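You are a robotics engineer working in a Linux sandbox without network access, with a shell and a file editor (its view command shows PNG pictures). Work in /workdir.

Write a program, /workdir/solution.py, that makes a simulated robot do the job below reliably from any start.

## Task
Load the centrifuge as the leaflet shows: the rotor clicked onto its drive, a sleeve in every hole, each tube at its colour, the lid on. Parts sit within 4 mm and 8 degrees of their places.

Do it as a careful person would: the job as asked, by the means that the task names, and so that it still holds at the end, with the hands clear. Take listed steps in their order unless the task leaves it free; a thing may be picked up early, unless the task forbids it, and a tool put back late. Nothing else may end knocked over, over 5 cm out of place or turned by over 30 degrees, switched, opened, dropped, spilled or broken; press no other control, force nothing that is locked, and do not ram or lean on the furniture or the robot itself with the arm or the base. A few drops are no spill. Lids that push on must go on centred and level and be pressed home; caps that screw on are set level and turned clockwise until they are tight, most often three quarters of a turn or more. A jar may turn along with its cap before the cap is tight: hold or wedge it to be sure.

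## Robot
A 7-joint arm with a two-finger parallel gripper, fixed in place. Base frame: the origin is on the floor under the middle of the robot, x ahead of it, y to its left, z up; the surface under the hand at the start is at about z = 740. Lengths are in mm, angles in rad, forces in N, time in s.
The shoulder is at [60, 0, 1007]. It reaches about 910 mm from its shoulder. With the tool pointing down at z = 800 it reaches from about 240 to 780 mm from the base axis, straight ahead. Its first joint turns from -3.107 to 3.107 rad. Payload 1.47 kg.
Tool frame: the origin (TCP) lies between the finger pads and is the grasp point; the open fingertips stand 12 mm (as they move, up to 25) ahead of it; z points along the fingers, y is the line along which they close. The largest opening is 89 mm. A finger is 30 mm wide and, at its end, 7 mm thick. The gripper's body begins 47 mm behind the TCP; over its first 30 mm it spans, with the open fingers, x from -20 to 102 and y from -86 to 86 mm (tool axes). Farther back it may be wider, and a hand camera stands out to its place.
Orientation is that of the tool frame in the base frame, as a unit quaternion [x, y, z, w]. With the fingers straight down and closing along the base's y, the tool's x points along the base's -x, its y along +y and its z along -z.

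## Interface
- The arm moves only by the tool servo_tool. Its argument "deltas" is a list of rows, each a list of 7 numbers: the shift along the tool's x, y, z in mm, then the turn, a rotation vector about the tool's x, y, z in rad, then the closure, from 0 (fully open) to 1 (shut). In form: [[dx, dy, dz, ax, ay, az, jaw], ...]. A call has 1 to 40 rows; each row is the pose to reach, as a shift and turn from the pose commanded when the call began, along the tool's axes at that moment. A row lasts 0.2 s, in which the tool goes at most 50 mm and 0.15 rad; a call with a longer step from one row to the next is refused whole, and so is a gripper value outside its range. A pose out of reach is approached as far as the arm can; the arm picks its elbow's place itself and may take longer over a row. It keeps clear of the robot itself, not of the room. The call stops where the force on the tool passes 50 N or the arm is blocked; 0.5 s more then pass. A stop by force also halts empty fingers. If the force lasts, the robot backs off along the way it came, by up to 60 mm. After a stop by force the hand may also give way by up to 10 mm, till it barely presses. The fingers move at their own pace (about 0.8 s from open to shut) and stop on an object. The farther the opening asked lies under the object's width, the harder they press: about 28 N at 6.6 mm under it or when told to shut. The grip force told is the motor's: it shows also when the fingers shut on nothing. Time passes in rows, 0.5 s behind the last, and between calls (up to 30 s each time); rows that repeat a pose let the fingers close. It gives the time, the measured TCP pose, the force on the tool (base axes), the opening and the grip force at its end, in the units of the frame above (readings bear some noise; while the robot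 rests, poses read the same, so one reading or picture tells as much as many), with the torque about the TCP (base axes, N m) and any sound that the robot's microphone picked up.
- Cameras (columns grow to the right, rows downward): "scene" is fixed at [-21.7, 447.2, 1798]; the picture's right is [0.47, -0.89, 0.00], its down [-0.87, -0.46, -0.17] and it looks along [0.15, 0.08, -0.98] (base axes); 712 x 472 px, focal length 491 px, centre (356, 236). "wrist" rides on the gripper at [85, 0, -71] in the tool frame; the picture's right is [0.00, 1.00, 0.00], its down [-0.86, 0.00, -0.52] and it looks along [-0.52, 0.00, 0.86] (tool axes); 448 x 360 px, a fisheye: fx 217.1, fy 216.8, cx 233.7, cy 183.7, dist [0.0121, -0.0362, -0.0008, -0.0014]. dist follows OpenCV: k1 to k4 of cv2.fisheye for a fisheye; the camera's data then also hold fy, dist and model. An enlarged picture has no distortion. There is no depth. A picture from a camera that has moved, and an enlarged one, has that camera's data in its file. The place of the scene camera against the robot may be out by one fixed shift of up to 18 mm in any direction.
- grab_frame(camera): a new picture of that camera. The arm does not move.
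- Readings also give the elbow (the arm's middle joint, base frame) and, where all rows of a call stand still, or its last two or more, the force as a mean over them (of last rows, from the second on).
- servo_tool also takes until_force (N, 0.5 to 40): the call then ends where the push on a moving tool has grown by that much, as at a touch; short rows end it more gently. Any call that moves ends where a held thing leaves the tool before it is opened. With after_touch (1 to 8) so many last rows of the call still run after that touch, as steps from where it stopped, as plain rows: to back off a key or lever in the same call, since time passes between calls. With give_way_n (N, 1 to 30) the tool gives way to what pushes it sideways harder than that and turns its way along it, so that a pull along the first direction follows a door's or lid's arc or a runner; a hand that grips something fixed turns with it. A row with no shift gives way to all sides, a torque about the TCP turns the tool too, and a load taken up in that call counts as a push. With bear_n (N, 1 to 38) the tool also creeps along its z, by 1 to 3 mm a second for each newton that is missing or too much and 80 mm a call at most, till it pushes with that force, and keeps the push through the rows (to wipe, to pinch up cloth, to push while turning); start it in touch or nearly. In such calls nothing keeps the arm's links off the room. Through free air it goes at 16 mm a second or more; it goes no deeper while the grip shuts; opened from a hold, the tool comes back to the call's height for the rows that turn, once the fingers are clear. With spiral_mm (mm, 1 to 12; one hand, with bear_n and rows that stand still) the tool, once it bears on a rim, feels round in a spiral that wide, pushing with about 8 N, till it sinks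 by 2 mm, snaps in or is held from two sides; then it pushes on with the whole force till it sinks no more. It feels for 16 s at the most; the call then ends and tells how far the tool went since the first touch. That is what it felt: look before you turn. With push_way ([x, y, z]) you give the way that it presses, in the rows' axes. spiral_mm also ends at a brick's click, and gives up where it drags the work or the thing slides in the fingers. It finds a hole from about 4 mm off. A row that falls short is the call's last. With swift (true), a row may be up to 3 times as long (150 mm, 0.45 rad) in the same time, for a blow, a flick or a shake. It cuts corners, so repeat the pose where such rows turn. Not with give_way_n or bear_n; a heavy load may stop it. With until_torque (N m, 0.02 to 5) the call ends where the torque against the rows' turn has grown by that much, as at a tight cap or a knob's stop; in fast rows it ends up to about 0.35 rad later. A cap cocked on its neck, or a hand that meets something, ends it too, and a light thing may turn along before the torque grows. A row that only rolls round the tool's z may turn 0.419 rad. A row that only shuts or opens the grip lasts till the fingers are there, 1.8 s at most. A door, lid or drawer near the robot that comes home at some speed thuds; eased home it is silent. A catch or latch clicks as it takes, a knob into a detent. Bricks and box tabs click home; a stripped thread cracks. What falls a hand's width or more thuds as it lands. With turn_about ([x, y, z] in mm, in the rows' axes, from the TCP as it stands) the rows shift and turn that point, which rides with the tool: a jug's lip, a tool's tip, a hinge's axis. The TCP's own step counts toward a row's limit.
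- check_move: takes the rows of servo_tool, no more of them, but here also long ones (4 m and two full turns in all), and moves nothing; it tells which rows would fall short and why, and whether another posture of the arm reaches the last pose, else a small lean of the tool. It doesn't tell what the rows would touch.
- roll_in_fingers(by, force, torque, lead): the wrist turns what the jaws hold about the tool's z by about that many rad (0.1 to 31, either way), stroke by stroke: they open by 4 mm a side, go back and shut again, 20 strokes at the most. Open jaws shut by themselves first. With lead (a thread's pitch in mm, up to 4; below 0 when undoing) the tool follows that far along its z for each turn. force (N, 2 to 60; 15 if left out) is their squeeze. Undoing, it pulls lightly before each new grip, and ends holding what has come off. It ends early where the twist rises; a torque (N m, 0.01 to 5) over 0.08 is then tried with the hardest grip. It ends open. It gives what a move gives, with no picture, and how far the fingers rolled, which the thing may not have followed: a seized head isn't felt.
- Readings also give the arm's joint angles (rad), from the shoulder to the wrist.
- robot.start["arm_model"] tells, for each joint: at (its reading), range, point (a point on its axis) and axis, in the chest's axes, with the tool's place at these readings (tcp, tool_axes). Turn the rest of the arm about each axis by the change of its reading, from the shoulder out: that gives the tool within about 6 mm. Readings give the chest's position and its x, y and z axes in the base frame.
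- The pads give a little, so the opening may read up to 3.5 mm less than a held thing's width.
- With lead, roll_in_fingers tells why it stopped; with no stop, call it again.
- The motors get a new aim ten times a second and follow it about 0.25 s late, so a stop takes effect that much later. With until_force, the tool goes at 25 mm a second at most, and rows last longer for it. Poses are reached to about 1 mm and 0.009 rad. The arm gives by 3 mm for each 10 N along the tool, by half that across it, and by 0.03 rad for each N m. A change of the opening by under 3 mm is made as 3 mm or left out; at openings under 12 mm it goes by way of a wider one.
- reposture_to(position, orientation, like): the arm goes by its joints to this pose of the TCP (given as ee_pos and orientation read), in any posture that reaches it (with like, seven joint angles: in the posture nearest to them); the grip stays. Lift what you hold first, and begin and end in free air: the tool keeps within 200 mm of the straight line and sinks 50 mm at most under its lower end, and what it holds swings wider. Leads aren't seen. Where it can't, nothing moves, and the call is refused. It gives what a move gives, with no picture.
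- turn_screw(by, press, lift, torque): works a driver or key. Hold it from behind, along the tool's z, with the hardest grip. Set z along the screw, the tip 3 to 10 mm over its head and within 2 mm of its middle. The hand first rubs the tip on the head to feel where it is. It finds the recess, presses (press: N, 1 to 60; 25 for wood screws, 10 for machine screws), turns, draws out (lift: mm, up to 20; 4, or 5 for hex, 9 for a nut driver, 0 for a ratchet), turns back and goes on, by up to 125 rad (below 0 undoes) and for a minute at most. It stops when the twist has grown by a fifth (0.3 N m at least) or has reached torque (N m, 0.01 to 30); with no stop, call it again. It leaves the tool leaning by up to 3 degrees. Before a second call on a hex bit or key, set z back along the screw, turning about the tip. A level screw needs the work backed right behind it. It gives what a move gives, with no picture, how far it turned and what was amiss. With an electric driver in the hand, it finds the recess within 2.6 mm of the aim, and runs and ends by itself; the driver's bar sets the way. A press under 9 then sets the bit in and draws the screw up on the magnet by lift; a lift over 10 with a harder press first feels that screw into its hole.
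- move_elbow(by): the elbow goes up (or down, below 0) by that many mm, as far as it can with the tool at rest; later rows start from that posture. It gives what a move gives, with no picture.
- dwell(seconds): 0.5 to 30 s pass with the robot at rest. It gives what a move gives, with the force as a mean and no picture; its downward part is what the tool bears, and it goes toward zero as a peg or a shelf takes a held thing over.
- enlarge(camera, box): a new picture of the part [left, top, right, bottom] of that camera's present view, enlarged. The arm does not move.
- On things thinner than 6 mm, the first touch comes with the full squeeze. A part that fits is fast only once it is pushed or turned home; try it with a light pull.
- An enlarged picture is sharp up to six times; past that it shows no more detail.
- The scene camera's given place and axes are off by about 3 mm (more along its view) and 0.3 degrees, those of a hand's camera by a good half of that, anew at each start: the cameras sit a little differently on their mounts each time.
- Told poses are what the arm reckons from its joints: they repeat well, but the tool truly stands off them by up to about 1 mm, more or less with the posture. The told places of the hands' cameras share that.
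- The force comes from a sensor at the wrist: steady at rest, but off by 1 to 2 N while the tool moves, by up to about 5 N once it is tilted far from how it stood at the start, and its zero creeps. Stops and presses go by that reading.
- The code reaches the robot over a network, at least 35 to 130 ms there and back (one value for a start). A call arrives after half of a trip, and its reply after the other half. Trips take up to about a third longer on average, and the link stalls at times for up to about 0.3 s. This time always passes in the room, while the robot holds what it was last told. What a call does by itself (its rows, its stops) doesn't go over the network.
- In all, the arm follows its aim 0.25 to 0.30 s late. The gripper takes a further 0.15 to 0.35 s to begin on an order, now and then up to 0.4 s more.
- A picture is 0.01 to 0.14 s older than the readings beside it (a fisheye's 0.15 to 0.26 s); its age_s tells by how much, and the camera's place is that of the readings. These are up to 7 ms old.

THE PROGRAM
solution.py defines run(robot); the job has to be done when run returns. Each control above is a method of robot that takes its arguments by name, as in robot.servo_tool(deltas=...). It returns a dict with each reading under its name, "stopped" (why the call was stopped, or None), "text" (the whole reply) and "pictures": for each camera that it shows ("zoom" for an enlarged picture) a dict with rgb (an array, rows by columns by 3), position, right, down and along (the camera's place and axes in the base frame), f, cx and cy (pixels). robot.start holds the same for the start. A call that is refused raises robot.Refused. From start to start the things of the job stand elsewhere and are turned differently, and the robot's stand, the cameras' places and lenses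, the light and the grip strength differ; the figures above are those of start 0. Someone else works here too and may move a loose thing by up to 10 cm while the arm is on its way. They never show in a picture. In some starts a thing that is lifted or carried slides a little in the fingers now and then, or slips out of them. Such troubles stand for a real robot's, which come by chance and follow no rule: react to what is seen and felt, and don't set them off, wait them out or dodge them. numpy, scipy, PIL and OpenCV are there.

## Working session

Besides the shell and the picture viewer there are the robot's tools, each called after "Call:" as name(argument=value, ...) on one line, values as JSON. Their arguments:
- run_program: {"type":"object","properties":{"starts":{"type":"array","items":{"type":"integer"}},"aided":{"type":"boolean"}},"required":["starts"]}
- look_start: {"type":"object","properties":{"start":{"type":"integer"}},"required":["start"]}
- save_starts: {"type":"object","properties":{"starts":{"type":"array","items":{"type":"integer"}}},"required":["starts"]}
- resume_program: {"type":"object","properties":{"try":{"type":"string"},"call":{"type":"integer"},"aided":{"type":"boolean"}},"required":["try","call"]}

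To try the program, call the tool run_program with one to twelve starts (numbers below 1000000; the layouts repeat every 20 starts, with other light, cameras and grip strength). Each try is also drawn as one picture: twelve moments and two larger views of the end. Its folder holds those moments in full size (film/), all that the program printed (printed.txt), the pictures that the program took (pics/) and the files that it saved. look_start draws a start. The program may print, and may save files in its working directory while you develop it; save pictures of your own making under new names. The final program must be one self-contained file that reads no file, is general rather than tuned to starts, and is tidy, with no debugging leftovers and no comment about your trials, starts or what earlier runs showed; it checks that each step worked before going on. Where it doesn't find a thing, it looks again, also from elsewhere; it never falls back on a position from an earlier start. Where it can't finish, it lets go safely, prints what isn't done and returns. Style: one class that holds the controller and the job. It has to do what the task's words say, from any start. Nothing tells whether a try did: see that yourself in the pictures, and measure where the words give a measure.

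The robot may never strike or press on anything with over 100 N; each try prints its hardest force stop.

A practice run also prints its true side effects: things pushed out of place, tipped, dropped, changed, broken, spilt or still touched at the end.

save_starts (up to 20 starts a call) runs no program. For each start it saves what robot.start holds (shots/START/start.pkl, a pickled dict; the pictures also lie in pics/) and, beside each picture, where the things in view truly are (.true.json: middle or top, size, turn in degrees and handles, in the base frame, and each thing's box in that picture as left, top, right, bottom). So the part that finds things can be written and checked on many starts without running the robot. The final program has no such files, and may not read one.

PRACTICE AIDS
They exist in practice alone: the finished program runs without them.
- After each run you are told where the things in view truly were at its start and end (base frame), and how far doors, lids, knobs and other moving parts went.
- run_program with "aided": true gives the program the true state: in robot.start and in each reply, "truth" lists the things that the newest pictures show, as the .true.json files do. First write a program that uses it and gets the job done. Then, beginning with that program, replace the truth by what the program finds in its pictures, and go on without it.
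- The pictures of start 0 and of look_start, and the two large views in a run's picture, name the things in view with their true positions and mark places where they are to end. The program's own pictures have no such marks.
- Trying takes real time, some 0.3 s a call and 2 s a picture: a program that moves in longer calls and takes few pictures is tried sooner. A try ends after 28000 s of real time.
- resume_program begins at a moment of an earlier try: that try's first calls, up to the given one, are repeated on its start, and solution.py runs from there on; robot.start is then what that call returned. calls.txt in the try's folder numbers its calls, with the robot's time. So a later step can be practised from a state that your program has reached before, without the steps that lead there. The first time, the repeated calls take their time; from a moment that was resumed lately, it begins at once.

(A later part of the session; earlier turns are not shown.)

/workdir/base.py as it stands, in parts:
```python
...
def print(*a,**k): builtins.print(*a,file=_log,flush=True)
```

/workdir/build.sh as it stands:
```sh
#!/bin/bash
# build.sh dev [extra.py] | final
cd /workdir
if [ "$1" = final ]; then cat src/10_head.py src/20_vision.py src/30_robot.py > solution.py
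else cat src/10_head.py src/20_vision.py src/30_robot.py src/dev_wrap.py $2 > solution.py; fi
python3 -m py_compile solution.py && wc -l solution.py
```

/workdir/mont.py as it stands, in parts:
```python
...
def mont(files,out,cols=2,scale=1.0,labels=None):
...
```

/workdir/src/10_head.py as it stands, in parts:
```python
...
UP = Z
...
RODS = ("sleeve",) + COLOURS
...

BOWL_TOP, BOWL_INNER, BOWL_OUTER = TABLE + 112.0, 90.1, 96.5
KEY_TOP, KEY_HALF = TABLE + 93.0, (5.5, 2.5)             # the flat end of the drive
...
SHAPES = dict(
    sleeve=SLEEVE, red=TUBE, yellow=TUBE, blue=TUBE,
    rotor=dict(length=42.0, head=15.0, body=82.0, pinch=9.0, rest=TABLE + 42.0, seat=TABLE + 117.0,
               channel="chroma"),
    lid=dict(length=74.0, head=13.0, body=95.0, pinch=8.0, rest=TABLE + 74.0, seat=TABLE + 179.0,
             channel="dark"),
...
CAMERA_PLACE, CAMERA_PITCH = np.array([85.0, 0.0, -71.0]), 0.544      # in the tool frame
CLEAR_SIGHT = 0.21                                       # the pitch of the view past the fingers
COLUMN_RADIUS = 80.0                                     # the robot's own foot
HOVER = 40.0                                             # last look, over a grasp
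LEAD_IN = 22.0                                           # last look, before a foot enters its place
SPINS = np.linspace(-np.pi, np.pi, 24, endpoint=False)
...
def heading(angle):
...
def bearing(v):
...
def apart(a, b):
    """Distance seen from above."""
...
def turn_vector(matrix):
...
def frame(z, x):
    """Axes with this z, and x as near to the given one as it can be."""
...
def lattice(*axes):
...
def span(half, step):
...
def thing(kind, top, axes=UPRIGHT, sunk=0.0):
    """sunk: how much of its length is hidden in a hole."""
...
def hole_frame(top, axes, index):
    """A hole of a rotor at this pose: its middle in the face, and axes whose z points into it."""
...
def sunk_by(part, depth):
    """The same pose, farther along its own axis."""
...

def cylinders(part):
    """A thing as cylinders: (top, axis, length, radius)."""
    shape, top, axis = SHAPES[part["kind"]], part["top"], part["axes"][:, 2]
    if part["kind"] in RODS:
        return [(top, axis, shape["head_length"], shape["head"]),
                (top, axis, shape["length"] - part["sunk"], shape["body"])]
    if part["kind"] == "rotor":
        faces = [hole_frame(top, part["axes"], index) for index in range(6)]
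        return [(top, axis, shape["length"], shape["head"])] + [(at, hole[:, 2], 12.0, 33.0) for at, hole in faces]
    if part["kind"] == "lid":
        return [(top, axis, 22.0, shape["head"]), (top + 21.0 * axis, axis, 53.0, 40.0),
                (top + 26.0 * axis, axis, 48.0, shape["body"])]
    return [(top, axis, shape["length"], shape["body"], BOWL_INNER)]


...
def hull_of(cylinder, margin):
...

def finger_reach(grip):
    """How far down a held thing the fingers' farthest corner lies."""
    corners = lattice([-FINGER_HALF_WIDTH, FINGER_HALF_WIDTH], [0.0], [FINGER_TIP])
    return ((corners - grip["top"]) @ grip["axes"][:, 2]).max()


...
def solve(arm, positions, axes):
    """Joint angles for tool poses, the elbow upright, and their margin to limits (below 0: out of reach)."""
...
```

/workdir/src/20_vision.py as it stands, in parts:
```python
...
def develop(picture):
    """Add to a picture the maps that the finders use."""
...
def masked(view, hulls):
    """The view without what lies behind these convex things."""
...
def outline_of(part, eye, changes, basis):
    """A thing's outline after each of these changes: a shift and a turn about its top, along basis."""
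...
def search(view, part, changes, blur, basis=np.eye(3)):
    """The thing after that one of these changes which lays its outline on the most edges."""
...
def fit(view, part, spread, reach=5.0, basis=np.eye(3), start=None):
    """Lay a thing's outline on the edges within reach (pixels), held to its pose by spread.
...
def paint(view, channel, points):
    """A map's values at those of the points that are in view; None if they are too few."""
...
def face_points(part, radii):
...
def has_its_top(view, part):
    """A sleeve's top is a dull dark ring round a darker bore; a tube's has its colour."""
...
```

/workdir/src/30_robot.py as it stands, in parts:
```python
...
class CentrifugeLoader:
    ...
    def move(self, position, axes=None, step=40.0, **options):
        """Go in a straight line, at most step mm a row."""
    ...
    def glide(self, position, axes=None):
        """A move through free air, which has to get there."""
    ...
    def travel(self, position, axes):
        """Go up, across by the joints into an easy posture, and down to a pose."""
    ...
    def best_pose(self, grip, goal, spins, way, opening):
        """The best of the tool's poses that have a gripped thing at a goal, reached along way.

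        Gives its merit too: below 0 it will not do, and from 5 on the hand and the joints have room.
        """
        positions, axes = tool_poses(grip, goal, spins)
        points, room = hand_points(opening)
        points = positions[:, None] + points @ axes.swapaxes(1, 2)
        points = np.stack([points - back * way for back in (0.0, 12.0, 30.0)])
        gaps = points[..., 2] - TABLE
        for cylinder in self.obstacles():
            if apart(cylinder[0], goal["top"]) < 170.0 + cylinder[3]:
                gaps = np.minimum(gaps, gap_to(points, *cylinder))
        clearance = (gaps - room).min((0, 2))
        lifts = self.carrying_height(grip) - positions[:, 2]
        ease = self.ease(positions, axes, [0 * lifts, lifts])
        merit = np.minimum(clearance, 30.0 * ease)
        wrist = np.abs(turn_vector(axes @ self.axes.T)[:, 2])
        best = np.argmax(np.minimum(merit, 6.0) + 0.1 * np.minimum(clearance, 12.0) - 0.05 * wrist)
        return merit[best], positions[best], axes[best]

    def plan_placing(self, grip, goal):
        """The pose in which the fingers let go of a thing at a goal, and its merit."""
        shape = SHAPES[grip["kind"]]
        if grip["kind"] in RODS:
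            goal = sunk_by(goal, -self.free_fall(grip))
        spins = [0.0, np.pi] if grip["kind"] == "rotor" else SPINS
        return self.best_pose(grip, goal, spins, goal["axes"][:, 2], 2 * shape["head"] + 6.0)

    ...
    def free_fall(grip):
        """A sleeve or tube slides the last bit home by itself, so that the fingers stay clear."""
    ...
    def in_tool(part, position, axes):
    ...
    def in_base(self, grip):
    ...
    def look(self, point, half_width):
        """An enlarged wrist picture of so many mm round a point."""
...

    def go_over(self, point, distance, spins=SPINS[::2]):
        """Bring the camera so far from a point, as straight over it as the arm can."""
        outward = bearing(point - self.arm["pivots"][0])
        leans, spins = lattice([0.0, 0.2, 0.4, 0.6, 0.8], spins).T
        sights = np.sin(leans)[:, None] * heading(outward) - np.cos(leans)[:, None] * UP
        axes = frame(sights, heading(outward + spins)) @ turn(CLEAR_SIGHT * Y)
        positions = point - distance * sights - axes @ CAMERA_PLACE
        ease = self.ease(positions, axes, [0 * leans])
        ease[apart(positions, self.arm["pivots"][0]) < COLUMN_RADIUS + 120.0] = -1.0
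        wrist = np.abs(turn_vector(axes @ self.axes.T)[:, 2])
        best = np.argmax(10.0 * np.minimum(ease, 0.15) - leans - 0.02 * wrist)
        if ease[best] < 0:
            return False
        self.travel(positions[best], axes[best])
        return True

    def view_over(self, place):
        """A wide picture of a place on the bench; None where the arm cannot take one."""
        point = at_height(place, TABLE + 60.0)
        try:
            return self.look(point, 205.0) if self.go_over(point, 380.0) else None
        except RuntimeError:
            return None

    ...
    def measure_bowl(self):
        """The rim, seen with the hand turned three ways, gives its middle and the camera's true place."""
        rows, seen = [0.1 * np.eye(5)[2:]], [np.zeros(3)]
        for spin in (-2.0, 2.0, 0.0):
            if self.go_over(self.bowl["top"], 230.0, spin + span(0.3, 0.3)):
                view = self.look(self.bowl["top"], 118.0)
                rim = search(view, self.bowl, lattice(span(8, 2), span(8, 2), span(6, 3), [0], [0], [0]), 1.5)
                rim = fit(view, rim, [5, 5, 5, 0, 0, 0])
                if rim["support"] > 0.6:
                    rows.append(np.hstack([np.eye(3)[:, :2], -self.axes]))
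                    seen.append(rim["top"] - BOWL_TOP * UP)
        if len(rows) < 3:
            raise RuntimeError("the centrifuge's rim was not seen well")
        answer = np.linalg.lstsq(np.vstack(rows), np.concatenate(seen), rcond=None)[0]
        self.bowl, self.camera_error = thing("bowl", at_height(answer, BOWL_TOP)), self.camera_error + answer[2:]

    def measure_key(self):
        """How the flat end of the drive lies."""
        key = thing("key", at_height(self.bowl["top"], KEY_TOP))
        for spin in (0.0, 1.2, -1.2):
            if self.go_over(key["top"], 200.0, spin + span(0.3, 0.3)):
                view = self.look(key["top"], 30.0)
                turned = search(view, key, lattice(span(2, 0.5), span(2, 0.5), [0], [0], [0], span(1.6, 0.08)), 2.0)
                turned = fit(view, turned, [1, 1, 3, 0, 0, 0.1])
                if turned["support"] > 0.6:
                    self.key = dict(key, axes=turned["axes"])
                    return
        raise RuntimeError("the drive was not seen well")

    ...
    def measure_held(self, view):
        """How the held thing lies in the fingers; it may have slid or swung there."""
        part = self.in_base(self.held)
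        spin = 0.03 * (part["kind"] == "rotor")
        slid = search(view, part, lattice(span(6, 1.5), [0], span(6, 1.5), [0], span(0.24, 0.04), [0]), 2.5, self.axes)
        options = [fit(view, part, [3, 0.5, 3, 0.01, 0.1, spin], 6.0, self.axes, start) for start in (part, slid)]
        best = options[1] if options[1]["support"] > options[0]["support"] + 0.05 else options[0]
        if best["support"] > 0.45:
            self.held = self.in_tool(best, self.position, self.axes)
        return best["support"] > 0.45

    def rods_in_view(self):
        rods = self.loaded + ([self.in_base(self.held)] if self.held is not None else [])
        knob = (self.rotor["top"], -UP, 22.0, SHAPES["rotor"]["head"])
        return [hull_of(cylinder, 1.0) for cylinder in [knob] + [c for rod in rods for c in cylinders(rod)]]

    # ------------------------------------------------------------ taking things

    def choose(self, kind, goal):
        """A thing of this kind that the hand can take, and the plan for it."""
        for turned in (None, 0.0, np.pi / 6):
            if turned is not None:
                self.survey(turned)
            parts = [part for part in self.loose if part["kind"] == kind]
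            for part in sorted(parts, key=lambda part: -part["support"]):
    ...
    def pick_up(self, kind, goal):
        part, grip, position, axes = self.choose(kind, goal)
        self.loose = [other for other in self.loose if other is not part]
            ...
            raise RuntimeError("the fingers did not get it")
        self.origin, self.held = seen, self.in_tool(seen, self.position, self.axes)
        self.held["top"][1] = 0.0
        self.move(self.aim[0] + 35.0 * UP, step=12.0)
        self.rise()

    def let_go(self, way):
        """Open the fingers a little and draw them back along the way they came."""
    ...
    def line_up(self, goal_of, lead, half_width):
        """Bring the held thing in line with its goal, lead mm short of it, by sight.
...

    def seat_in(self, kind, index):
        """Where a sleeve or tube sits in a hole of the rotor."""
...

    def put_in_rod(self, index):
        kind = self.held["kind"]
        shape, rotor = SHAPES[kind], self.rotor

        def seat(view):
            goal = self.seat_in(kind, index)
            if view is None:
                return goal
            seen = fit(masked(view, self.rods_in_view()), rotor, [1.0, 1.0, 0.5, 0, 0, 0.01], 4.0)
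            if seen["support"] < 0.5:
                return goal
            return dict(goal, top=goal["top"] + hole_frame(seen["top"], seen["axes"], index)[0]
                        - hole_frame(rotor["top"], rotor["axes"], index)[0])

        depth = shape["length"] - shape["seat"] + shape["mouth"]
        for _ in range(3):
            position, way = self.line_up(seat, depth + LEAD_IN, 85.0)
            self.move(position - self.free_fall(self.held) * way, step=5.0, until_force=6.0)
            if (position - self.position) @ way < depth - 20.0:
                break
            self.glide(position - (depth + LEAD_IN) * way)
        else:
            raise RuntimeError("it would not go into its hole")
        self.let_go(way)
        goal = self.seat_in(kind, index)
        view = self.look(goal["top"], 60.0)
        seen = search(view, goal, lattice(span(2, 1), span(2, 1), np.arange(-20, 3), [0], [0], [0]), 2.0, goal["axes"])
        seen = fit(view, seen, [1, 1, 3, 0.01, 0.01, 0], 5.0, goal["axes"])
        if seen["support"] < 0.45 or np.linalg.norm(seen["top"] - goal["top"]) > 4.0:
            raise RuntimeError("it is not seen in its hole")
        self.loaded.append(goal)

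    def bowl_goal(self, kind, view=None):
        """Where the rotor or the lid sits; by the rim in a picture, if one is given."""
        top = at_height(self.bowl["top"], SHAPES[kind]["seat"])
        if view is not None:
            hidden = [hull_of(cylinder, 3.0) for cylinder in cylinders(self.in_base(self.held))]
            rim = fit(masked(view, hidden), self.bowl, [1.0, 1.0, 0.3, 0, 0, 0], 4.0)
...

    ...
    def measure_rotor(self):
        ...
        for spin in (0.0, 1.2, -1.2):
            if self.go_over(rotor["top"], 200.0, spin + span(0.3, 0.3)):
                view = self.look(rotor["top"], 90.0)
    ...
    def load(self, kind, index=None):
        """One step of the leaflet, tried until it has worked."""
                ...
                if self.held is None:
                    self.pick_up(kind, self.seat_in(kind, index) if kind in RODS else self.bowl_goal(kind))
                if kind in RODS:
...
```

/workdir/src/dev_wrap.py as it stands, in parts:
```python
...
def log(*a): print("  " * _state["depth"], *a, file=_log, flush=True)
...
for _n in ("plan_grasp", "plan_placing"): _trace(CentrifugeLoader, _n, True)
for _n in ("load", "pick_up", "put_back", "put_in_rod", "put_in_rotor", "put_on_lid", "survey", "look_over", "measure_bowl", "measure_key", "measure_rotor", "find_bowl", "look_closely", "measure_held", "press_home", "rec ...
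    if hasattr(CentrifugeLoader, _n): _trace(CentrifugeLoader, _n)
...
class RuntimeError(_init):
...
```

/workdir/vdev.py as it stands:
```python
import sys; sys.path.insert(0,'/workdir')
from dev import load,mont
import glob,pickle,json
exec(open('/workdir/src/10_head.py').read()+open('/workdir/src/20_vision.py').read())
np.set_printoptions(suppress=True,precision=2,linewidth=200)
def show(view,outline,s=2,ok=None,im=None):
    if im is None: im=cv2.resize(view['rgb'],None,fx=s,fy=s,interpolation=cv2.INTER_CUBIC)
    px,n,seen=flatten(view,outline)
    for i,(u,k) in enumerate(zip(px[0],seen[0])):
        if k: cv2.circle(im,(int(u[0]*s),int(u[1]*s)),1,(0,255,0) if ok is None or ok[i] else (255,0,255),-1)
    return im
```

```bash
cd /workdir; python3 - <<'E'
import re
s=open('src/30_robot.py').read()
def sub(a,b):
    global s
    assert s.count(a)==1,(s.count(a),a)
    s=s.replace(a,b)
def cut(a,b,new):
    global s
    i=s.index(a); j=s.index(b,i); s=s[:i]+new+s[j:]
cut('    def go_over(','    def view_over(','''    def go_over(self, point, height, spins=SPINS[::2], offset=0.0):
        """Bring the hand so high over a point, at this x of the tool, leaning no more than it must."""
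        outward = bearing(point - self.arm["pivots"][0])
        leans, spins = lattice([0.0, 0.2, 0.4, 0.6, 0.8], spins).T
        axes = frame(np.sin(leans)[:, None] * heading(outward) - np.cos(leans)[:, None] * UP, heading(outward + spins))
        positions = point - axes @ [offset, 0.0, height]
        ease = self.ease(positions, axes, [0 * leans])
        ease[apart(positions, self.arm["pivots"][0]) < COLUMN_RADIUS + 120.0] = -1.0
        wrist = np.abs(turn_vector(axes @ self.axes.T)[:, 2])
        best = np.argmax(10.0 * np.minimum(ease, 0.1) - leans - 0.02 * wrist)
        if ease[best] < 0:
            return False
        self.travel(positions[best], axes[best])
        return True

''')
sub('self.go_over(point, 380.0)','self.go_over(point, 300.0, offset=20.0)')
sub('self.go_over(self.bowl["top"], 230.0, spin + span(0.3, 0.3))','self.go_over(self.bowl["top"], 120.0, [spin])')
sub('self.go_over(key["top"], 200.0, spin + span(0.3, 0.3))','self.go_over(key["top"], 130.0, [spin], CAMERA_PLACE[0])')
sub('self.go_over(rotor["top"], 200.0, spin + span(0.3, 0.3))','self.go_over(rotor["top"], 110.0, [spin], 30.0)')
sub('''        best = np.argmax(np.minimum(merit, 6.0) + 0.1 * np.minimum(clearance, 12.0) - 0.05 * wrist)''','''        tilt = np.arccos(np.clip(-axes[:, 2, 2], -1, 1))
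        best = np.argmax(np.minimum(merit, 5.0) + 0.1 * np.minimum(clearance, 12.0) - 2.0 * tilt - 0.05 * wrist)''')
sub('goal = sunk_by(goal, -self.free_fall(grip))','goal = sunk_by(goal, -self.free_fall(grip) - 2.0)')
sub('''        part = self.in_base(self.held)
        spin = 0.03''','''        part = self.in_base(centred(self.held))
        spin = 0.03''')
sub('''        self.origin, self.held = seen, self.in_tool(seen, self.position, self.axes)
        self.held["top"][1] = 0.0
''','''        self.origin, self.held = seen, centred(self.in_tool(seen, self.position, self.axes))
''')
cut('    def rods_in_view(','    # ------------------------------------------------------------ taking','''    def rotor_in(self, view, rod):
        """The loaded rotor as it lies in this picture, in which one more sleeve or tube is in the way."""
        knob = (self.rotor["top"], -UP, 22.0, SHAPES["rotor"]["head"])
        hidden = [knob] + [cylinder for part in self.loaded + [rod] for cylinder in cylinders(part)]
        seen = fit(masked(view, [hull_of(cylinder, 1.0) for cylinder in hidden]), self.rotor, [1.5, 1.5, 1.5, 0, 0, 0.01])
        return seen if seen["support"] > 0.5 else self.rotor

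''')
cut('    def seat_in(','    def bowl_goal(','''    def put_in_rod(self, index):
        kind = self.held["kind"]
        depth = seat_in(self.rotor, kind, index)["sunk"]

        def seat(view):
            return seat_in(self.rotor if view is None else self.rotor_in(view, self.in_base(self.held)), kind, index)

        for _ in range(3):
            position, way = self.line_up(seat, depth + LEAD_IN, 85.0)
            self.move(position - self.free_fall(self.held) * way, step=5.0, until_force=6.0)
            if (position - self.position) @ way < depth - 20.0:
                break
            self.glide(position - (depth + LEAD_IN) * way)
        else:
            raise RuntimeError("it would not go into its hole")
        self.let_go(way)
        for spin in (None, 0.0, 2.0, -2.0):
            if spin is not None and not self.go_over(self.rotor["top"], 100.0, [spin]):
                continue
            proud = self.measure_seat(kind, index)
            if proud is not None and proud < 3.5:
                self.loaded.append(seat_in(self.rotor, kind, index))
                return
        raise RuntimeError("it is not seen in its hole")

    def measure_seat(self, kind, index):
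        """How far a sleeve or tube stands out of its seat; None if it is not there."""
        seat = seat_in(self.rotor, kind, index)
        view = self.look(seat["top"], 80.0)
        seat = seat_in(self.rotor_in(view, seat), kind, index)
        seen = search(view, seat, lattice(span(1, 1), span(1, 1), np.arange(-30, 4), [0], [0], [0]), 2.0, seat["axes"])
        seen = fit(view, seat, [0.5, 0.5, 20, 0.01, 0.01, 0], 5.0, seat["axes"], seen)
        if seen["support"] < 0.45 or not has_its_top(view, seen):
            return None
        return (seat["top"] - seen["top"]) @ seat["axes"][:, 2]

''')
sub('self.seat_in(kind, index) if kind in RODS','seat_in(self.rotor, kind, index) if kind in RODS')
open('src/30_robot.py','w').write(s)
s=open('src/10_head.py').read()
sub('''def cylinders(part):''','''def seat_in(rotor, kind, index):
    """Where a sleeve or tube sits in a hole of the rotor."""
    shape = SHAPES[kind]
    hole = thing(kind, *hole_frame(rotor["top"], rotor["axes"], index), shape["length"] - shape["seat"] + shape["mouth"])
    return sunk_by(hole, -shape["seat"])


def cylinders(part):''')
sub('''def finger_reach(grip):''','''def centred(grip):
    """The fingers keep a thing's axis midway between them."""
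    return thing(grip["kind"], grip["top"] * [1, 0, 1], frame(grip["axes"][:, 2] * [1, 0, 1], grip["axes"][:, 0]))


def finger_reach(grip):''')
sub('''CLEAR_SIGHT = 0.21                                       # the pitch of the view past the fingers
''','')
sub('TABLE + 112.0, 90.1, 96.5','TABLE + 112.0, 89.3, 95.6')
open('src/10_head.py','w').write(s)
s=open('src/dev_wrap.py').read()
sub('"measure_held", ','"measure_held", "measure_seat", ')
open('src/dev_wrap.py','w').write(s)
E
./build.sh dev
```

```text
1182 solution.py
```

Call:
run_program(starts=[13,0,14,17], aided=true)

```text
start 13: the program ran to its end; ended at 476 s after 337 calls; force stops 0; side effects: none; picture: runs/011_start13/film.png
truly, at the start (base frame, mm): tube sleeve middle [304.0, -34.0, 771.0], turned -177.0 degrees; red sample tube middle [535.0, -146.0, 785.0], turned -91.0 degrees; tube sleeve middle [391.0, -143.0, 775.0], turned -91.0 degrees; yellow sample tube middle [487.0, -99.0, 785.0], turned -91.0 degrees; tube sleeve middle [259.0, -97.0, 771.0], turned 15.0 degrees; blue sample tube middle [486.0, -191.0, 785.0], turned -91.0 degrees; tube sleeve middle [439.0, -98.0, 775.0], turned -91.0 degrees; red sample tube middle [487.0, -145.0, 785.0], turned -91.0 degrees; tube sleeve middle [439.0, -144.0, 775.0], turned -91.0 degrees; yellow sample tube middle [534.0, -192.0, 785.0], turned -91.0 degrees; tube sleeve middle [438.0, -190.0, 775.0], turned -91.0 degrees; blue sample tube middle [535.0, -100.0, 785.0], turned -91.0 degrees; centrifuge lid middle [575.0, 291.0, 777.0], turned -90.0 degrees; centrifuge rotor middle [352.0, 294.0, 761.0], turned -100.0 degrees; bench centrifuge middle [445.0, 75.0, 796.0], turned -90.0 degrees; centrifuge tube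 rack middle [463.0, -145.0, 755.0], turned -91.0 degrees
truly, at the end (base frame, mm): centrifuge lid middle [446.0, 75.0, 882.0], turned -90.0 degrees; bench centrifuge middle [445.0, 75.0, 796.0], turned -90.0 degrees; centrifuge tube rack middle [462.0, -144.0, 755.0], turned -91.0 degrees; leaflet middle [791.0, 111.0, 873.0], turned -88.0 degrees; black test lead middle [450.0, 436.0, 743.0]; black banana plug middle [306.0, 414.0, 747.0], turned -90.0 degrees

start 0: the program ran to its end; ended at 162 s after 118 calls; force stops 0; side effects: none; picture: runs/011_start0/film.png
truly, at the start (base frame, mm): tube sleeve middle [83.0, 431.0, 771.0], turned 155.0 degrees; red sample tube middle [394.0, 480.0, 785.0], turned -52.0 degrees; tube sleeve middle [211.0, 362.0, 771.0], turned 30.0 degrees; yellow sample tube middle [328.0, 487.0, 785.0], turned -52.0 degrees; tube sleeve middle [189.0, 314.0, 771.0], turned -136.0 degrees; blue sample tube middle [384.0, 414.0, 785.0], turned -52.0 degrees; tube sleeve middle [290.0, 458.0, 775.0], turned -52.0 degrees; red sample tube middle [356.0, 451.0, 785.0], turned -52.0 degrees; tube sleeve middle [318.0, 421.0, 775.0], turned -52.0 degrees; yellow sample tube middle [422.0, 444.0, 785.0], turned -52.0 degrees; tube sleeve middle [346.0, 385.0, 775.0], turned -52.0 degrees; blue sample tube middle [366.0, 516.0, 785.0], turned -52.0 degrees; centrifuge lid middle [112.0, 808.0, 777.0], turned -48.0 degrees; centrifuge rotor middle [-45.0, 658.0, 761.0], turned -132.0 degrees; centrifuge tube rack middle [337.0, 436.0, 755.0], turned -52.0 degrees; tin lid middle [495.0, 226.0, 757.0], turned -45.0 degrees
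truly, at the end (base frame, mm): tube sleeve middle [83.0, 431.0, 771.0], turned 155.0 degrees; red sample tube middle [394.0, 480.0, 785.0], turned -52.0 degrees; tube sleeve middle [211.0, 362.0, 771.0], turned 30.0 degrees; yellow sample tube middle [327.0, 487.0, 785.0], turned -52.0 degrees; tube sleeve middle [188.0, 312.0, 771.0], turned -136.0 degrees; blue sample tube middle [384.0, 414.0, 785.0], turned -52.0 degrees; tube sleeve middle [290.0, 457.0, 775.0], turned -52.0 degrees; red sample tube middle [356.0, 450.0, 785.0], turned -52.0 degrees; tube sleeve middle [232.0, 539.0, 830.0], turned -57.0 degrees; yellow sample tube middle [422.0, 443.0, 785.0], turned -52.0 degrees; tube sleeve middle [346.0, 385.0, 775.0], turned -52.0 degrees; blue sample tube middle [365.0, 516.0, 785.0], turned -52.0 degrees; centrifuge lid middle [112.0, 808.0, 777.0], turned -48.0 degrees; centrifuge rotor middle [191.0, 580.0, 836.0], turned -45.0 degrees; centrifuge tube rack middle [337.0, 436.0, 755.0], turned -52.0 degrees; bench centrifuge middle [191.0, 580.0, 796.0], turned -45.0 degrees
Not done: the sleeves, the red tubes, the yellow tubes, the blue tubes, the lid; the sleeve: the hand has no room to put it in.

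start 14: the program ran to its end; ended at 336 s after 256 calls; force stops 0; side effects: none; picture: runs/011_start14/film.png
truly, at the start (base frame, mm): tube sleeve middle [429.0, 127.0, 771.0], turned 101.0 degrees; red sample tube middle [675.0, 69.0, 785.0], turned -84.0 degrees; tube sleeve middle [532.0, 54.0, 775.0], turned -84.0 degrees; yellow sample tube middle [623.0, 110.0, 785.0], turned -84.0 degrees; tube sleeve middle [422.0, 72.0, 771.0], turned 2.0 degrees; blue sample tube middle [632.0, 19.0, 785.0], turned -84.0 degrees; tube sleeve middle [575.0, 105.0, 775.0], turned -84.0 degrees; red sample tube middle [628.0, 64.0, 785.0], turned -84.0 degrees; tube sleeve middle [580.0, 59.0, 775.0], turned -84.0 degrees; yellow sample tube middle [680.0, 24.0, 785.0], turned -84.0 degrees; tube sleeve middle [585.0, 14.0, 775.0], turned -84.0 degrees; blue sample tube middle [670.0, 115.0, 785.0], turned -84.0 degrees; centrifuge lid middle [699.0, 476.0, 777.0], turned -91.0 degrees; centrifuge rotor middle [488.0, 490.0, 761.0], turned -99.0 degrees; centrifuge tube rack middle [604.0, 62.0, 755.0], turned -84.0 degrees; bench centrifuge middle [595.0, 275.0, 796.0], turned -90.0 degrees
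truly, at the end (base frame, mm): tube sleeve middle [545.0, 304.0, 830.0], turned 40.0 degrees; red sample tube middle [675.0, 70.0, 785.0], turned -84.0 degrees; tube sleeve middle [645.0, 304.0, 830.0], turned -147.0 degrees; yellow sample tube middle [622.0, 110.0, 785.0], turned -84.0 degrees; tube sleeve middle [595.0, 333.0, 831.0], turned -55.0 degrees; blue sample tube middle [632.0, 19.0, 785.0], turned -84.0 degrees; tube sleeve middle [595.0, 218.0, 830.0], turned -82.0 degrees; red sample tube middle [627.0, 64.0, 785.0], turned -84.0 degrees; tube sleeve middle [545.0, 246.0, 831.0], turned -145.0 degrees; yellow sample tube middle [680.0, 24.0, 785.0], turned -84.0 degrees; tube sleeve middle [584.0, 14.0, 775.0], turned -84.0 degrees; blue sample tube middle [670.0, 115.0, 785.0], turned -84.0 degrees; centrifuge lid middle [699.0, 476.0, 777.0], turned -91.0 degrees; centrifuge rotor middle [595.0, 275.0, 836.0], turned -90.0 degrees; centrifuge tube rack middle [603.0, 62.0, 755.0], turned -84.0 degrees; tin lid middle [560.0, -190.0, 757.0], turned -90.0 degrees
Not done: the sleeves, the red tubes, the yellow tubes, the blue tubes, the lid; the sleeve: it is not where it was.

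start 17: the program ran to its end; ended at 470 s after 354 calls; force stops 0; side effects: none; picture: runs/011_start17/film.png
truly, at the start (base frame, mm): tube sleeve middle [246.0, -209.0, 771.0], turned 174.0 degrees; red sample tube middle [351.0, -436.0, 785.0], turned -134.0 degrees; tube sleeve middle [190.0, -289.0, 771.0], turned 54.0 degrees; yellow sample tube middle [349.0, -370.0, 785.0], turned -134.0 degrees; tube sleeve middle [138.0, -363.0, 771.0], turned 81.0 degrees; blue sample tube middle [284.0, -436.0, 785.0], turned -134.0 degrees; tube sleeve middle [314.0, -336.0, 775.0], turned -134.0 degrees; red sample tube middle [317.0, -403.0, 785.0], turned -134.0 degrees; tube sleeve middle [282.0, -369.0, 775.0], turned -134.0 degrees; yellow sample tube middle [319.0, -469.0, 785.0], turned -134.0 degrees; tube sleeve middle [218.0, -450.0, 771.0], turned -65.0 degrees; blue sample tube middle [383.0, -403.0, 785.0], turned -134.0 degrees; centrifuge lid middle [674.0, -180.0, 777.0], turned -135.0 degrees; centrifuge rotor middle [512.0, -46.0, 761.0], turned 43.0 degrees; tin lid middle [85.0, -566.0, 757.0], turned -135.0 degrees; centrifuge tube rack middle [299.0, -386.0, 755.0], turned -134.0 degrees
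truly, at the end (base frame, mm): tube sleeve middle [479.0, -221.0, 830.0], turned -65.0 degrees; red sample tube middle [402.0, -298.0, 842.0], turned 89.0 degrees; tube sleeve middle [454.0, -317.0, 831.0], turned 2.0 degrees; yellow sample tube middle [425.0, -211.0, 842.0], turned -150.0 degrees; tube sleeve middle [494.0, -277.0, 830.0], turned 96.0 degrees; blue sample tube middle [488.0, -275.0, 842.0], turned 32.0 degrees; tube sleeve middle [398.0, -302.0, 830.0], turned -79.0 degrees; red sample tube middle [475.0, -225.0, 842.0], turned 161.0 degrees; tube sleeve middle [424.0, -206.0, 831.0], turned 146.0 degrees; yellow sample tube middle [452.0, -312.0, 842.0], turned -162.0 degrees; tube sleeve middle [383.0, -247.0, 830.0], turned -125.0 degrees; blue sample tube middle [383.0, -403.0, 785.0], turned -134.0 degrees; centrifuge lid middle [674.0, -180.0, 777.0], turned -135.0 degrees; centrifuge rotor middle [438.0, -262.0, 836.0], turned 45.0 degrees; centrifuge tube rack middle [299.0, -386.0, 755.0], turned -134.0 degrees; bench centrifuge middle [438.0, -262.0, 796.0], turned -135.0 degrees
Not done: the blue tubes, the lid; the blue tube: it is not where it was.
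```

```bash
cd /workdir; for d in runs/01[1-4]*; do echo == $d; grep -E "TROUBLE|LOOSE|END|REFUSED|Error" $d/log.txt | cut -c1-200; done
```

```text
== runs/011_start0
 LOOSE 16 camera_error [-1.9 -0.8  3.4] bowl <bowl [189.  580.3 852. ] ax[   0    0 -100]>
     #102 reposture_to REFUSED it found no way there; nothing moved
     !!!!!! TROUBLE the arm would not go there (it found no way there; nothing moved)
     #103 reposture_to REFUSED it found no way there; nothing moved
     !!!!!! TROUBLE the arm would not go there (it found no way there; nothing moved)
     #104 reposture_to REFUSED it found no way there; nothing moved
     !!!!!! TROUBLE the arm would not go there (it found no way there; nothing moved)
     #105 reposture_to REFUSED it found no way there; nothing moved
     !!!!!! TROUBLE the arm would not go there (it found no way there; nothing moved)
     #106 reposture_to REFUSED it found no way there; nothing moved
     !!!!!! TROUBLE the arm would not go there (it found no way there; nothing moved)
     #107 reposture_to REFUSED it found no way there; nothing moved
     !!!!!! TROUBLE the arm would not go there (it found no way there; nothing moved)
     #108 reposture_to REFUSED it found no way there; nothing moved
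     !!!!!! TROUBLE the arm would not go there (it found no way there; nothing moved)
     !!!!!! TROUBLE the hand has no room to put it in
   !!!!!! TROUBLE the sleeve: the hand has no room to put it in
 END t 161.6 calls 118
== runs/011_start13
 LOOSE 20 camera_error [-1.4 -1.5  2.7] bowl <bowl [446.7  73.7 852. ] ax[   0    0 -100]>
     !!!!!! TROUBLE it is not where it was
 END t 476.1 calls 337
== runs/011_start14
 LOOSE 14 camera_error [0.4 2.3 0.4] bowl <bowl [594.6 274.6 852. ] ax[   0    0 -100]>
     !!!!!! TROUBLE the fingers touched something on the way down
     LOOSE 9 camera_error [0.4 2.3 0.4] bowl <bowl [594.6 274.6 852. ] ax[   0    0 -100]>
     !!!!!! TROUBLE it is not where it was
     !!!!!! TROUBLE it is not where it was
     !!!!!! TROUBLE it is not where it was
     !!!!!! TROUBLE it is not where it was
     !!!!!! TROUBLE it is not where it was
     !!!!!! TROUBLE it is not where it was
     !!!!!! TROUBLE it is not where it was
     !!!!!! TROUBLE it is not where it was
   !!!!!! TROUBLE the sleeve: it is not where it was
 END t 335.7 calls 256
== runs/011_start17
 LOOSE 18 camera_error [-1.5 -1.5  0.8] bowl <bowl [ 438.4 -261.6  852. ] ax[   0    0 -100]>
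     !!!!!! TROUBLE it is not where it was
     !!!!!! TROUBLE it is not where it was
     !!!!!! TROUBLE it is not where it was
     !!!!!! TROUBLE it is not where it was
     !!!!!! TROUBLE it is not where it was
     !!!!!! TROUBLE it is not where it was
     !!!!!! TROUBLE it is not where it was
     !!!!!! TROUBLE it is not where it was
   !!!!!! TROUBLE the blue tube: it is not where it was
 END t 470.2 calls 354
```

```bash
cd /workdir; grep -B22 -m1 "REFUSED" runs/011_start0/log.txt | cut -c1-240; echo; for s in 0 13 17; do grep -A20 -m1 LOOSE runs/011_start$s/log.txt | grep "^     <" | awk '{print}' | tail -7; echo; done; grep -B12 -A3 -m1 "touched some" runs/011_start14/log.txt | cut -c1-240; grep -B9 "not where it was" runs/011_start14/log.txt | grep -E "fit|top\(" | head -6| cut -c1-240;  grep -B12 "not where it was" runs/011_start17/log.txt | grep -E "fit|top\(" | head -6| cut -c1-240; grep -B12 "not where it was" runs/011_start13/log.txt | grep -E "fit|top\(" | head -6| cut -c1-240
```

```text
     #90 servo t=133.5 p=[201.5, 568.0, 914.6] F=[-0.7, -0.1, 0.0] w=32.4   
     measure_seat(sleeve, 0)
       fit(pic92, <rotor [189.  580.3 857. ] ax[   0    0 -100] yaw-45.0>) -> <rotor [189.3 580.3 857. ] ax[   0    0 -100] yaw-45.0 s=1.00> [0.0s]
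       fit(pic92, <sleeve [221.1 548.5 858.9] ax[ 30 -30 -91]>) -> <sleeve [221.4 548.3 858.6] ax[ 30 -30 -91] s=0.78> [0.0s]
       has_its_top(pic92, <sleeve [221.4 548.3 858.6] ax[ 30 -30 -91] s=0.78>) -> True [0.0s]
      -> -0.45
 load(sleeve, 1)
   pick_up(sleeve, <sleeve [177.4 536.9 858.9] ax[-11 -41 -91]>)
     plan_grasp(<sleeve [187.6 315.2 804.1] ax[   0    0 -100] s=0.89>, <sleeve [177.4 536.9 858.9] ax[-11 -41 -91]>) -> (4.75, <sleeve [ 0.   0.  11.5] ax[  0   0 100]>, [187.6 315.2 815.6], z[   0    0 -100]x-45) [0.1s]
     #93 servo t=136.5 p=[201.5, 567.9, 914.6] F=[-0.5, -0.1, -0.2] w=39.7   
     #94 repos t=138.6 p=[187.7, 315.0, 918.7] F=[-0.7, 0.3, 0.0] w=39.7    q[121 -39  -2 257  -1  96 198] dq0.03
     #95 servo t=139.8 p=[187.3, 314.3, 855.0] F=[-0.7, 0.1, 0.0] w=39.7   
     look_closely(<sleeve [187.6 315.2 804.1] ax[   0    0 -100] s=0.89>)
       fit(pic97, <sleeve [189.6 313.2 804.1] ax[   0    0 -100] s=0.89>) -> <sleeve [187.7 314.8 801.5] ax[   0    0 -100] s=0.77> [0.0s]
       has_its_top(pic97, <sleeve [187.7 314.8 801.5] ax[   0    0 -100] s=0.77>) -> True [0.0s]
      -> <sleeve [187.7 314.8 801.5] ax[   0    0 -100] s=0.77>
     #98 servo t=143.3 p=[187.7, 314.4, 813.1] F=[-0.7, 0.1, 0.0] w=39.7 {'until_force': 4.0}  
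     #99 servo t=145.1 p=[187.7, 314.4, 813.2] F=[-0.7, 0.1, 0.2] w=25.9   
     #100 servo t=146.3 p=[187.8, 314.8, 848.3] F=[-0.6, 0.1, -0.4] w=25.9   
     #101 servo t=147.7 p=[187.5, 314.6, 970.5] F=[-0.4, 0.3, -0.4] w=25.1   
   put_in_rod(1)
     plan_placing(<sleeve [-0.3 -0.  11.7] ax[  0   0 100]>, <sleeve [177.4 536.9 858.9] ax[-11 -41 -91]>) -> (4.86, [179.4 543.6 874.4], z[-11 -41 -91]x-73) [0.0s]
     #102 reposture_to REFUSED it found no way there; nothing moved

     <sleeve [288.5 458.1 803.7] ax[   0    0 -100] s=0.86>
     <red [392.5 481.2 826. ] ax[   0    0 -100] s=0.85>
     <sleeve [209.8 362.4 804.3] ax[   0    0 -100] s=0.85>
     <sleeve [345.3 385.3 804.2] ax[   0    0 -100] s=0.83>
     <red [354.6 451.7 826. ] ax[   0    0 -100] s=0.82>
     <sleeve [ 67.4 451.9 804.1] ax[   0    0 -100] s=0.50>
     <sleeve [ 324.8 1008.   803.7] ax[   0    0 -100] s=0.46>

     <sleeve [ 439.  -192.9  803.9] ax[   0    0 -100] s=0.69>
     <blue [ 496.1 -181.6  826. ] ax[   0    0 -100] s=0.66>
     <sleeve [325.7 -51.8 804.1] ax[   0    0 -100] s=0.62>
     <sleeve [319.5 -96.2 804. ] ax[   0    0 -100] s=0.54>
     <yellow [357.6 501.8 826. ] ax[   0    0 -100] s=0.53>
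     <sleeve [ 287.  -105.2  804.1] ax[   0    0 -100] s=0.48>
     <sleeve [325.1 430.6 803.9] ax[   0    0 -100] s=0.45>

     <sleeve [ 218.8 -448.8  804.4] ax[   0    0 -100] s=0.75>
     <sleeve [ 281.4 -368.6  804. ] ax[   0    0 -100] s=0.72>
     <yellow [ 347.  -363.5  826. ] ax[   0    0 -100] s=0.70>
     <sleeve [ 159.6 -367.2  804.3] ax[   0    0 -100] s=0.53>
     <sleeve [ 187.2 -384.6  804.3] ax[   0    0 -100] s=0.53>
     <sleeve [ 251.5 -235.2  804.1] ax[   0    0 -100] s=0.52>
     <sleeve [602.6  77.7 804.2] ax[   0    0 -100] s=0.46>

     look_closely(<sleeve [579.1  58.2 804.3] ax[   0    0 -100] s=0.91>)
       fit(pic62, <sleeve [579.1  59.2 804.3] ax[   0    0 -100] s=0.91>) -> <sleeve [579.2  58.6 804.9] ax[   0    0 -100] s=0.73> [0.0s]
       has_its_top(pic62, <sleeve [579.2  58.6 804.9] ax[   0    0 -100] s=0.73>) -> True [0.0s]
      -> <sleeve [579.2  58.6 804.9] ax[   0    0 -100] s=0.73>
     #63 servo t=97.2 p=[579.1, 58.5, 821.4] F=[0.3, 0.3, 0.7] w=40.0 {'until_force': 4.0} stopped in row 4: the force on the tool changed by as much as was aske 
     #64 servo t=98.1 p=[578.5, 59.5, 855.5] F=[0.0, 0.7, 0.0] w=40.0   
     #65 servo t=100.1 p=[579.0, 59.3, 856.2] F=[0.2, 0.5, 0.0] w=88.8   
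     look_over([579.1  58.2 804.3])
       #66 servo t=101.1 p=[578.4, 59.3, 911.5] F=[0.1, 0.4, -0.4] w=88.8   
       #67 repos t=102.6 p=[576.3, 78.1, 1100.9] F=[0.2, 0.3, 0.4] w=88.8    q[ 17  17  -2 145   0 152 161] dq0.02
       find_standing(pic69, (sleeve, red, yellow, blue)) -> (<blue [670.5 114.4 826. ] ax[   0    0 -100] s=0.98>, <blue [632.6  17.9 826. ] ax[   0    0 -100] s=0.95>, <sleeve [574.8 105.1 804.4] ax[   0    0 -100] s=0.94>, <yellow [622.7 
       find_round(pic69, lid) -> None [0.1s]
     !!!!!! TROUBLE the fingers touched something on the way down
   pick_up(sleeve, <sleeve [594.6 229.7 858.9] ax[  0 -42 -91]>)
     plan_grasp(<sleeve [574.8 105.1 804.4] ax[   0    0 -100] s=0.94>, <sleeve [594.6 229.7 858.9] ax[  0 -42 -91]>) -> (4.94, <sleeve [ 2.8 -0.  11.6] ax[20  0 98]>, [574.8 105.5 816.3], z[  0  20 -98]x-90) [0.0s]
     #70 servo t=106.5 p=[576.5, 78.0, 1100.6] F=[0.1, 0.1, 0.1] w=40.4   
       fit(pic188, <sleeve [584.1  13.1 804.3] ax[   0    0 -100] s=0.97>) -> <sleeve [584.3  13.5 805.5] ax[   0    0 -100] s=0.71> [0.0s]
       has_its_top(pic188, <sleeve [584.3  13.5 805.5] ax[   0    0 -100] s=0.71>) -> False [0.0s]
       fit(pic197, <sleeve [584.2  13.5 804.3] ax[   0    0 -100] s=0.82>) -> <sleeve [584.3  13.6 805.3] ax[   0    0 -100] s=0.73> [0.0s]
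       has_its_top(pic197, <sleeve [584.3  13.6 805.3] ax[   0    0 -100] s=0.73>) -> False [0.0s]
       fit(pic206, <sleeve [584.3  12.7 804.3] ax[   0    0 -100] s=0.82>) -> <sleeve [584.4  13.5 805.4] ax[   0    0 -100] s=0.71> [0.0s]
       has_its_top(pic206, <sleeve [584.4  13.5 805.4] ax[   0    0 -100] s=0.71>) -> False [0.0s]
       fit(pic286, <blue [ 384.  -403.1  826. ] ax[   0    0 -100] s=0.91>) -> <blue [ 383.9 -403.4  826.4] ax[   0    0 -100] s=0.97> [0.0s]
       has_its_top(pic286, <blue [ 383.9 -403.4  826.4] ax[   0    0 -100] s=0.97>) -> False [0.0s]
       fit(pic295, <blue [ 383.6 -403.6  826. ] ax[   0    0 -100] s=1.00>) -> <blue [ 383.7 -403.5  826.4] ax[   0    0 -100] s=0.96> [0.0s]
       has_its_top(pic295, <blue [ 383.7 -403.5  826.4] ax[   0    0 -100] s=0.96>) -> False [0.0s]
       fit(pic304, <blue [ 383.7 -403.6  826. ] ax[   0    0 -100] s=1.00>) -> <blue [ 383.7 -403.6  826.4] ax[   0    0 -100] s=0.96> [0.0s]
       has_its_top(pic304, <blue [ 383.7 -403.6  826.4] ax[   0    0 -100] s=0.96>) -> False [0.0s]
       fit(pic211, <red [ 487.1 -146.3  826. ] ax[   0    0 -100] s=0.82>) -> <red [ 487.2 -146.   826.7] ax[   0    0 -100] s=0.96> [0.0s]
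       has_its_top(pic211, <red [ 487.2 -146.   826.7] ax[   0    0 -100] s=0.96>) -> False [0.0s]
```

```bash
cd /workdir; ls runs/011_start14/pics | head -12 | tr '\n' ' '; cat > rec.py <<'E'
exec(open('/workdir/vdev.py').read())
import os
def records(run): return pickle.load(open(f'/workdir/runs/{run}/records.pkl','rb'))
_c={}
def picfile(run,no):
    if run not in _c:
        calls=[l.split() for l in open(f'/workdir/runs/{run}/calls.txt') if l[0].isdigit()]
        nos=[int(c[0].rstrip(':')) for c in calls if 'enlarge' in c]
        files=sorted(glob.glob(f'/workdir/runs/{run}/pics/*_zoom.png'),key=lambda f:int(os.path.basename(f).split('_')[0]))
        _c[run]=dict(zip(nos[-len(files):],files))
    return _c[run][no]
def view_of(run,slim):
    p=load(picfile(run,slim['no'])); p.update({k:slim[k] for k in ('position','right','down','along','f','cx','cy','no')})
    v=develop(p); v['free']=np.unpackbits(slim['freebits'])[:np.prod(slim['shape'])].reshape(slim['shape']).astype(np.float32)
    return v
def drawn(view,parts,s=1.5,mask=True):
    im=cv2.resize(view['rgb'],None,fx=s,fy=s,interpolation=cv2.INTER_CUBIC)
    if mask:
        cs,_=cv2.findContours(cv2.resize(view['free'],None,fx=s,fy=s).astype(np.uint8),cv2.RETR_LIST,cv2.CHAIN_APPROX_SIMPLE); cv2.drawContours(im,cs,-1,(0,200,255),1)
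    for p in parts:
        if p is not None: show(view,outline_of(p,view['position'],np.zeros((1,6)),np.eye(3)),s,im=im)
    return im
def shots(items,out='tmp/m0.png',cols=3,s=1.0):
    ims=[];lab=[]
    for run,no in items:
        rs=[r for r in records(run) if r[1][0].get('no')==no]
        v=view_of(run,rs[0][1][0]); parts=[]
        for r in rs:
            if isinstance(r[3],dict): parts.append(r[3])
            elif isinstance(r[3],list): parts+=r[3]
        ims.append(drawn(v,parts,s)); lab.append(f'{run} {no}')
    mont(ims,out,cols,1.0,lab)
if __name__=='__main__' and len(sys.argv)>1:
    it=[]
    for a in sys.argv[1:]:
        if 'start' in a: run=a
        else: it.append((run,int(a)))
    shots(it,cols=3 if len(it)>4 else 2,s=1.0 if len(it)>4 else 1.4)
E
head -5 runs/011_start14/calls.txt; python3 rec.py 011_start14 62 188 011_start17 286 011_start13 211 27 30
```

```text
000_scene.json 000_scene.png 000_wrist.json 000_wrist.png 003_zoom.json 003_zoom.png 007_zoom.json 007_zoom.png 011_zoom.json 011_zoom.png 015_zoom.json 015_zoom.png 1 1.7 s reposture_to
2 2.8 s dwell
3 2.9 s enlarge
4 9.1 s reposture_to
5 10.2 s dwell
```

View /workdir/tmp/m0.png

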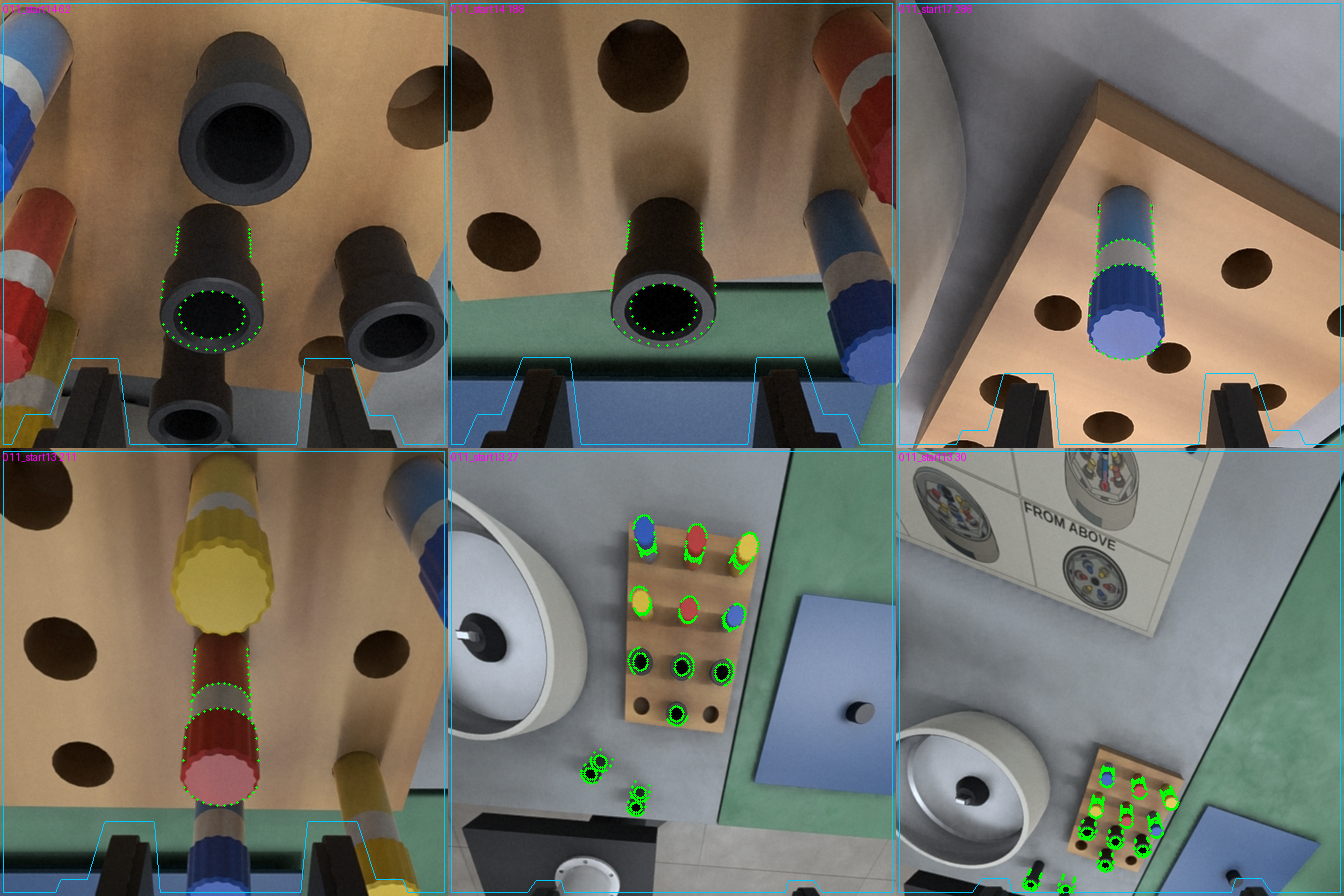

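```bash
cd /workdir; cat > tmp/exp.py <<'E'
def DEV_MAIN(job):
    job.jaw=1.0
    r=job.robot
    log(r.start['joint angles'], r.start['ee_pos'])
    q=lambda A: Rotation.from_matrix(A).as_quat().tolist()
    P=np.array([186.5,571.,970.]); A=frame([-.11,-.41,-.905],heading(np.radians(-73)))
    j,m=solve(job.arm,P[None],A[None]); log(np.round(j*100),m)
    shift,tw=(P-job.position)@job.axes,turn_vector(job.axes.T@A)
    log(r.check_move(deltas=[np.r_[shift,tw,1.0].tolist()])['text'][:600])
    for name,p,a,like in (('same',job.position+[0,30,0],job.axes,r.start['joint angles']),('mid',(P+job.position)/2,job.axes,None),('goal',P,A,j[0].tolist()),('goal nolike',P,A,None),('goal high',P+[0,0,40],A,j[0].tolist())):
        if like is None and name=='mid': like=solve(job.arm,p[None],a[None])[0][0].tolist()
        try:
            kw=dict(like=like) if like else {}
            rep=r._r.reposture_to(position=p.tolist(),orientation=q(a),**kw); log(name,'ok',rep['joint angles'],rep['ee_pos'])
        except r.Refused as e: log(name,'refused',e)
E
./build.sh dev tmp/exp.py; cat > tmp/tops.py <<'E'
exec(open('/workdir/rec.py').read().split("if __name__")[0])
def stats(view,part):
    ring=paint(view,"colour",face_points(part,(10.0,11.0))); bore=paint(view,"bright",face_points(part,(2.0,5.0)))
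    if ring is None or bore is None: return None
    l=ring.mean(1); lo,mid,hi=np.percentile(l,[15,50,85])
    return np.round([hi/lo,np.median(bore)/lo,np.percentile(bore,85)/lo,np.median(np.ptp(ring,axis=1))/mid,hi/view['grey'],mid],2)
T=[];F=[]
for run in sorted(os.listdir('runs')):
    if run<'010': continue
    for name,a,k,out,truth in records(run):
        if name=='find_standing': parts=out
        elif name=='has_its_top': parts=[a[1]]
        else: continue
        v=None
        for p in parts:
            if p['kind']!='sleeve': continue
            v=v or view_of(run,a[0])
            good=name=='has_its_top' or any('sleeve' in t['name'] and np.hypot(*(np.array(t['centre'][:2])-p['top'][:2]))<6 for t in truth)
            st=stats(v,p)
            if st is not None: (T if good else F).append(np.r_[st,p['support']])
T=np.array(T);F=np.array(F)
print(len(T));print(np.percentile(T,[0,2,10,50,90,98,100],axis=0));print(F)
E
python3 tmp/tops.py
```

```text
1197 solution.pyTraceback (most recent call last):
  File "/workdir/tmp/tops.py", line 17, in <module>
    v=v or view_of(run,a[0])
           ~~~~~~~^^^^^^^^^^
  File "<string>", line 13, in view_of
  File "<string>", line 11, in picfile
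KeyError: 117
```

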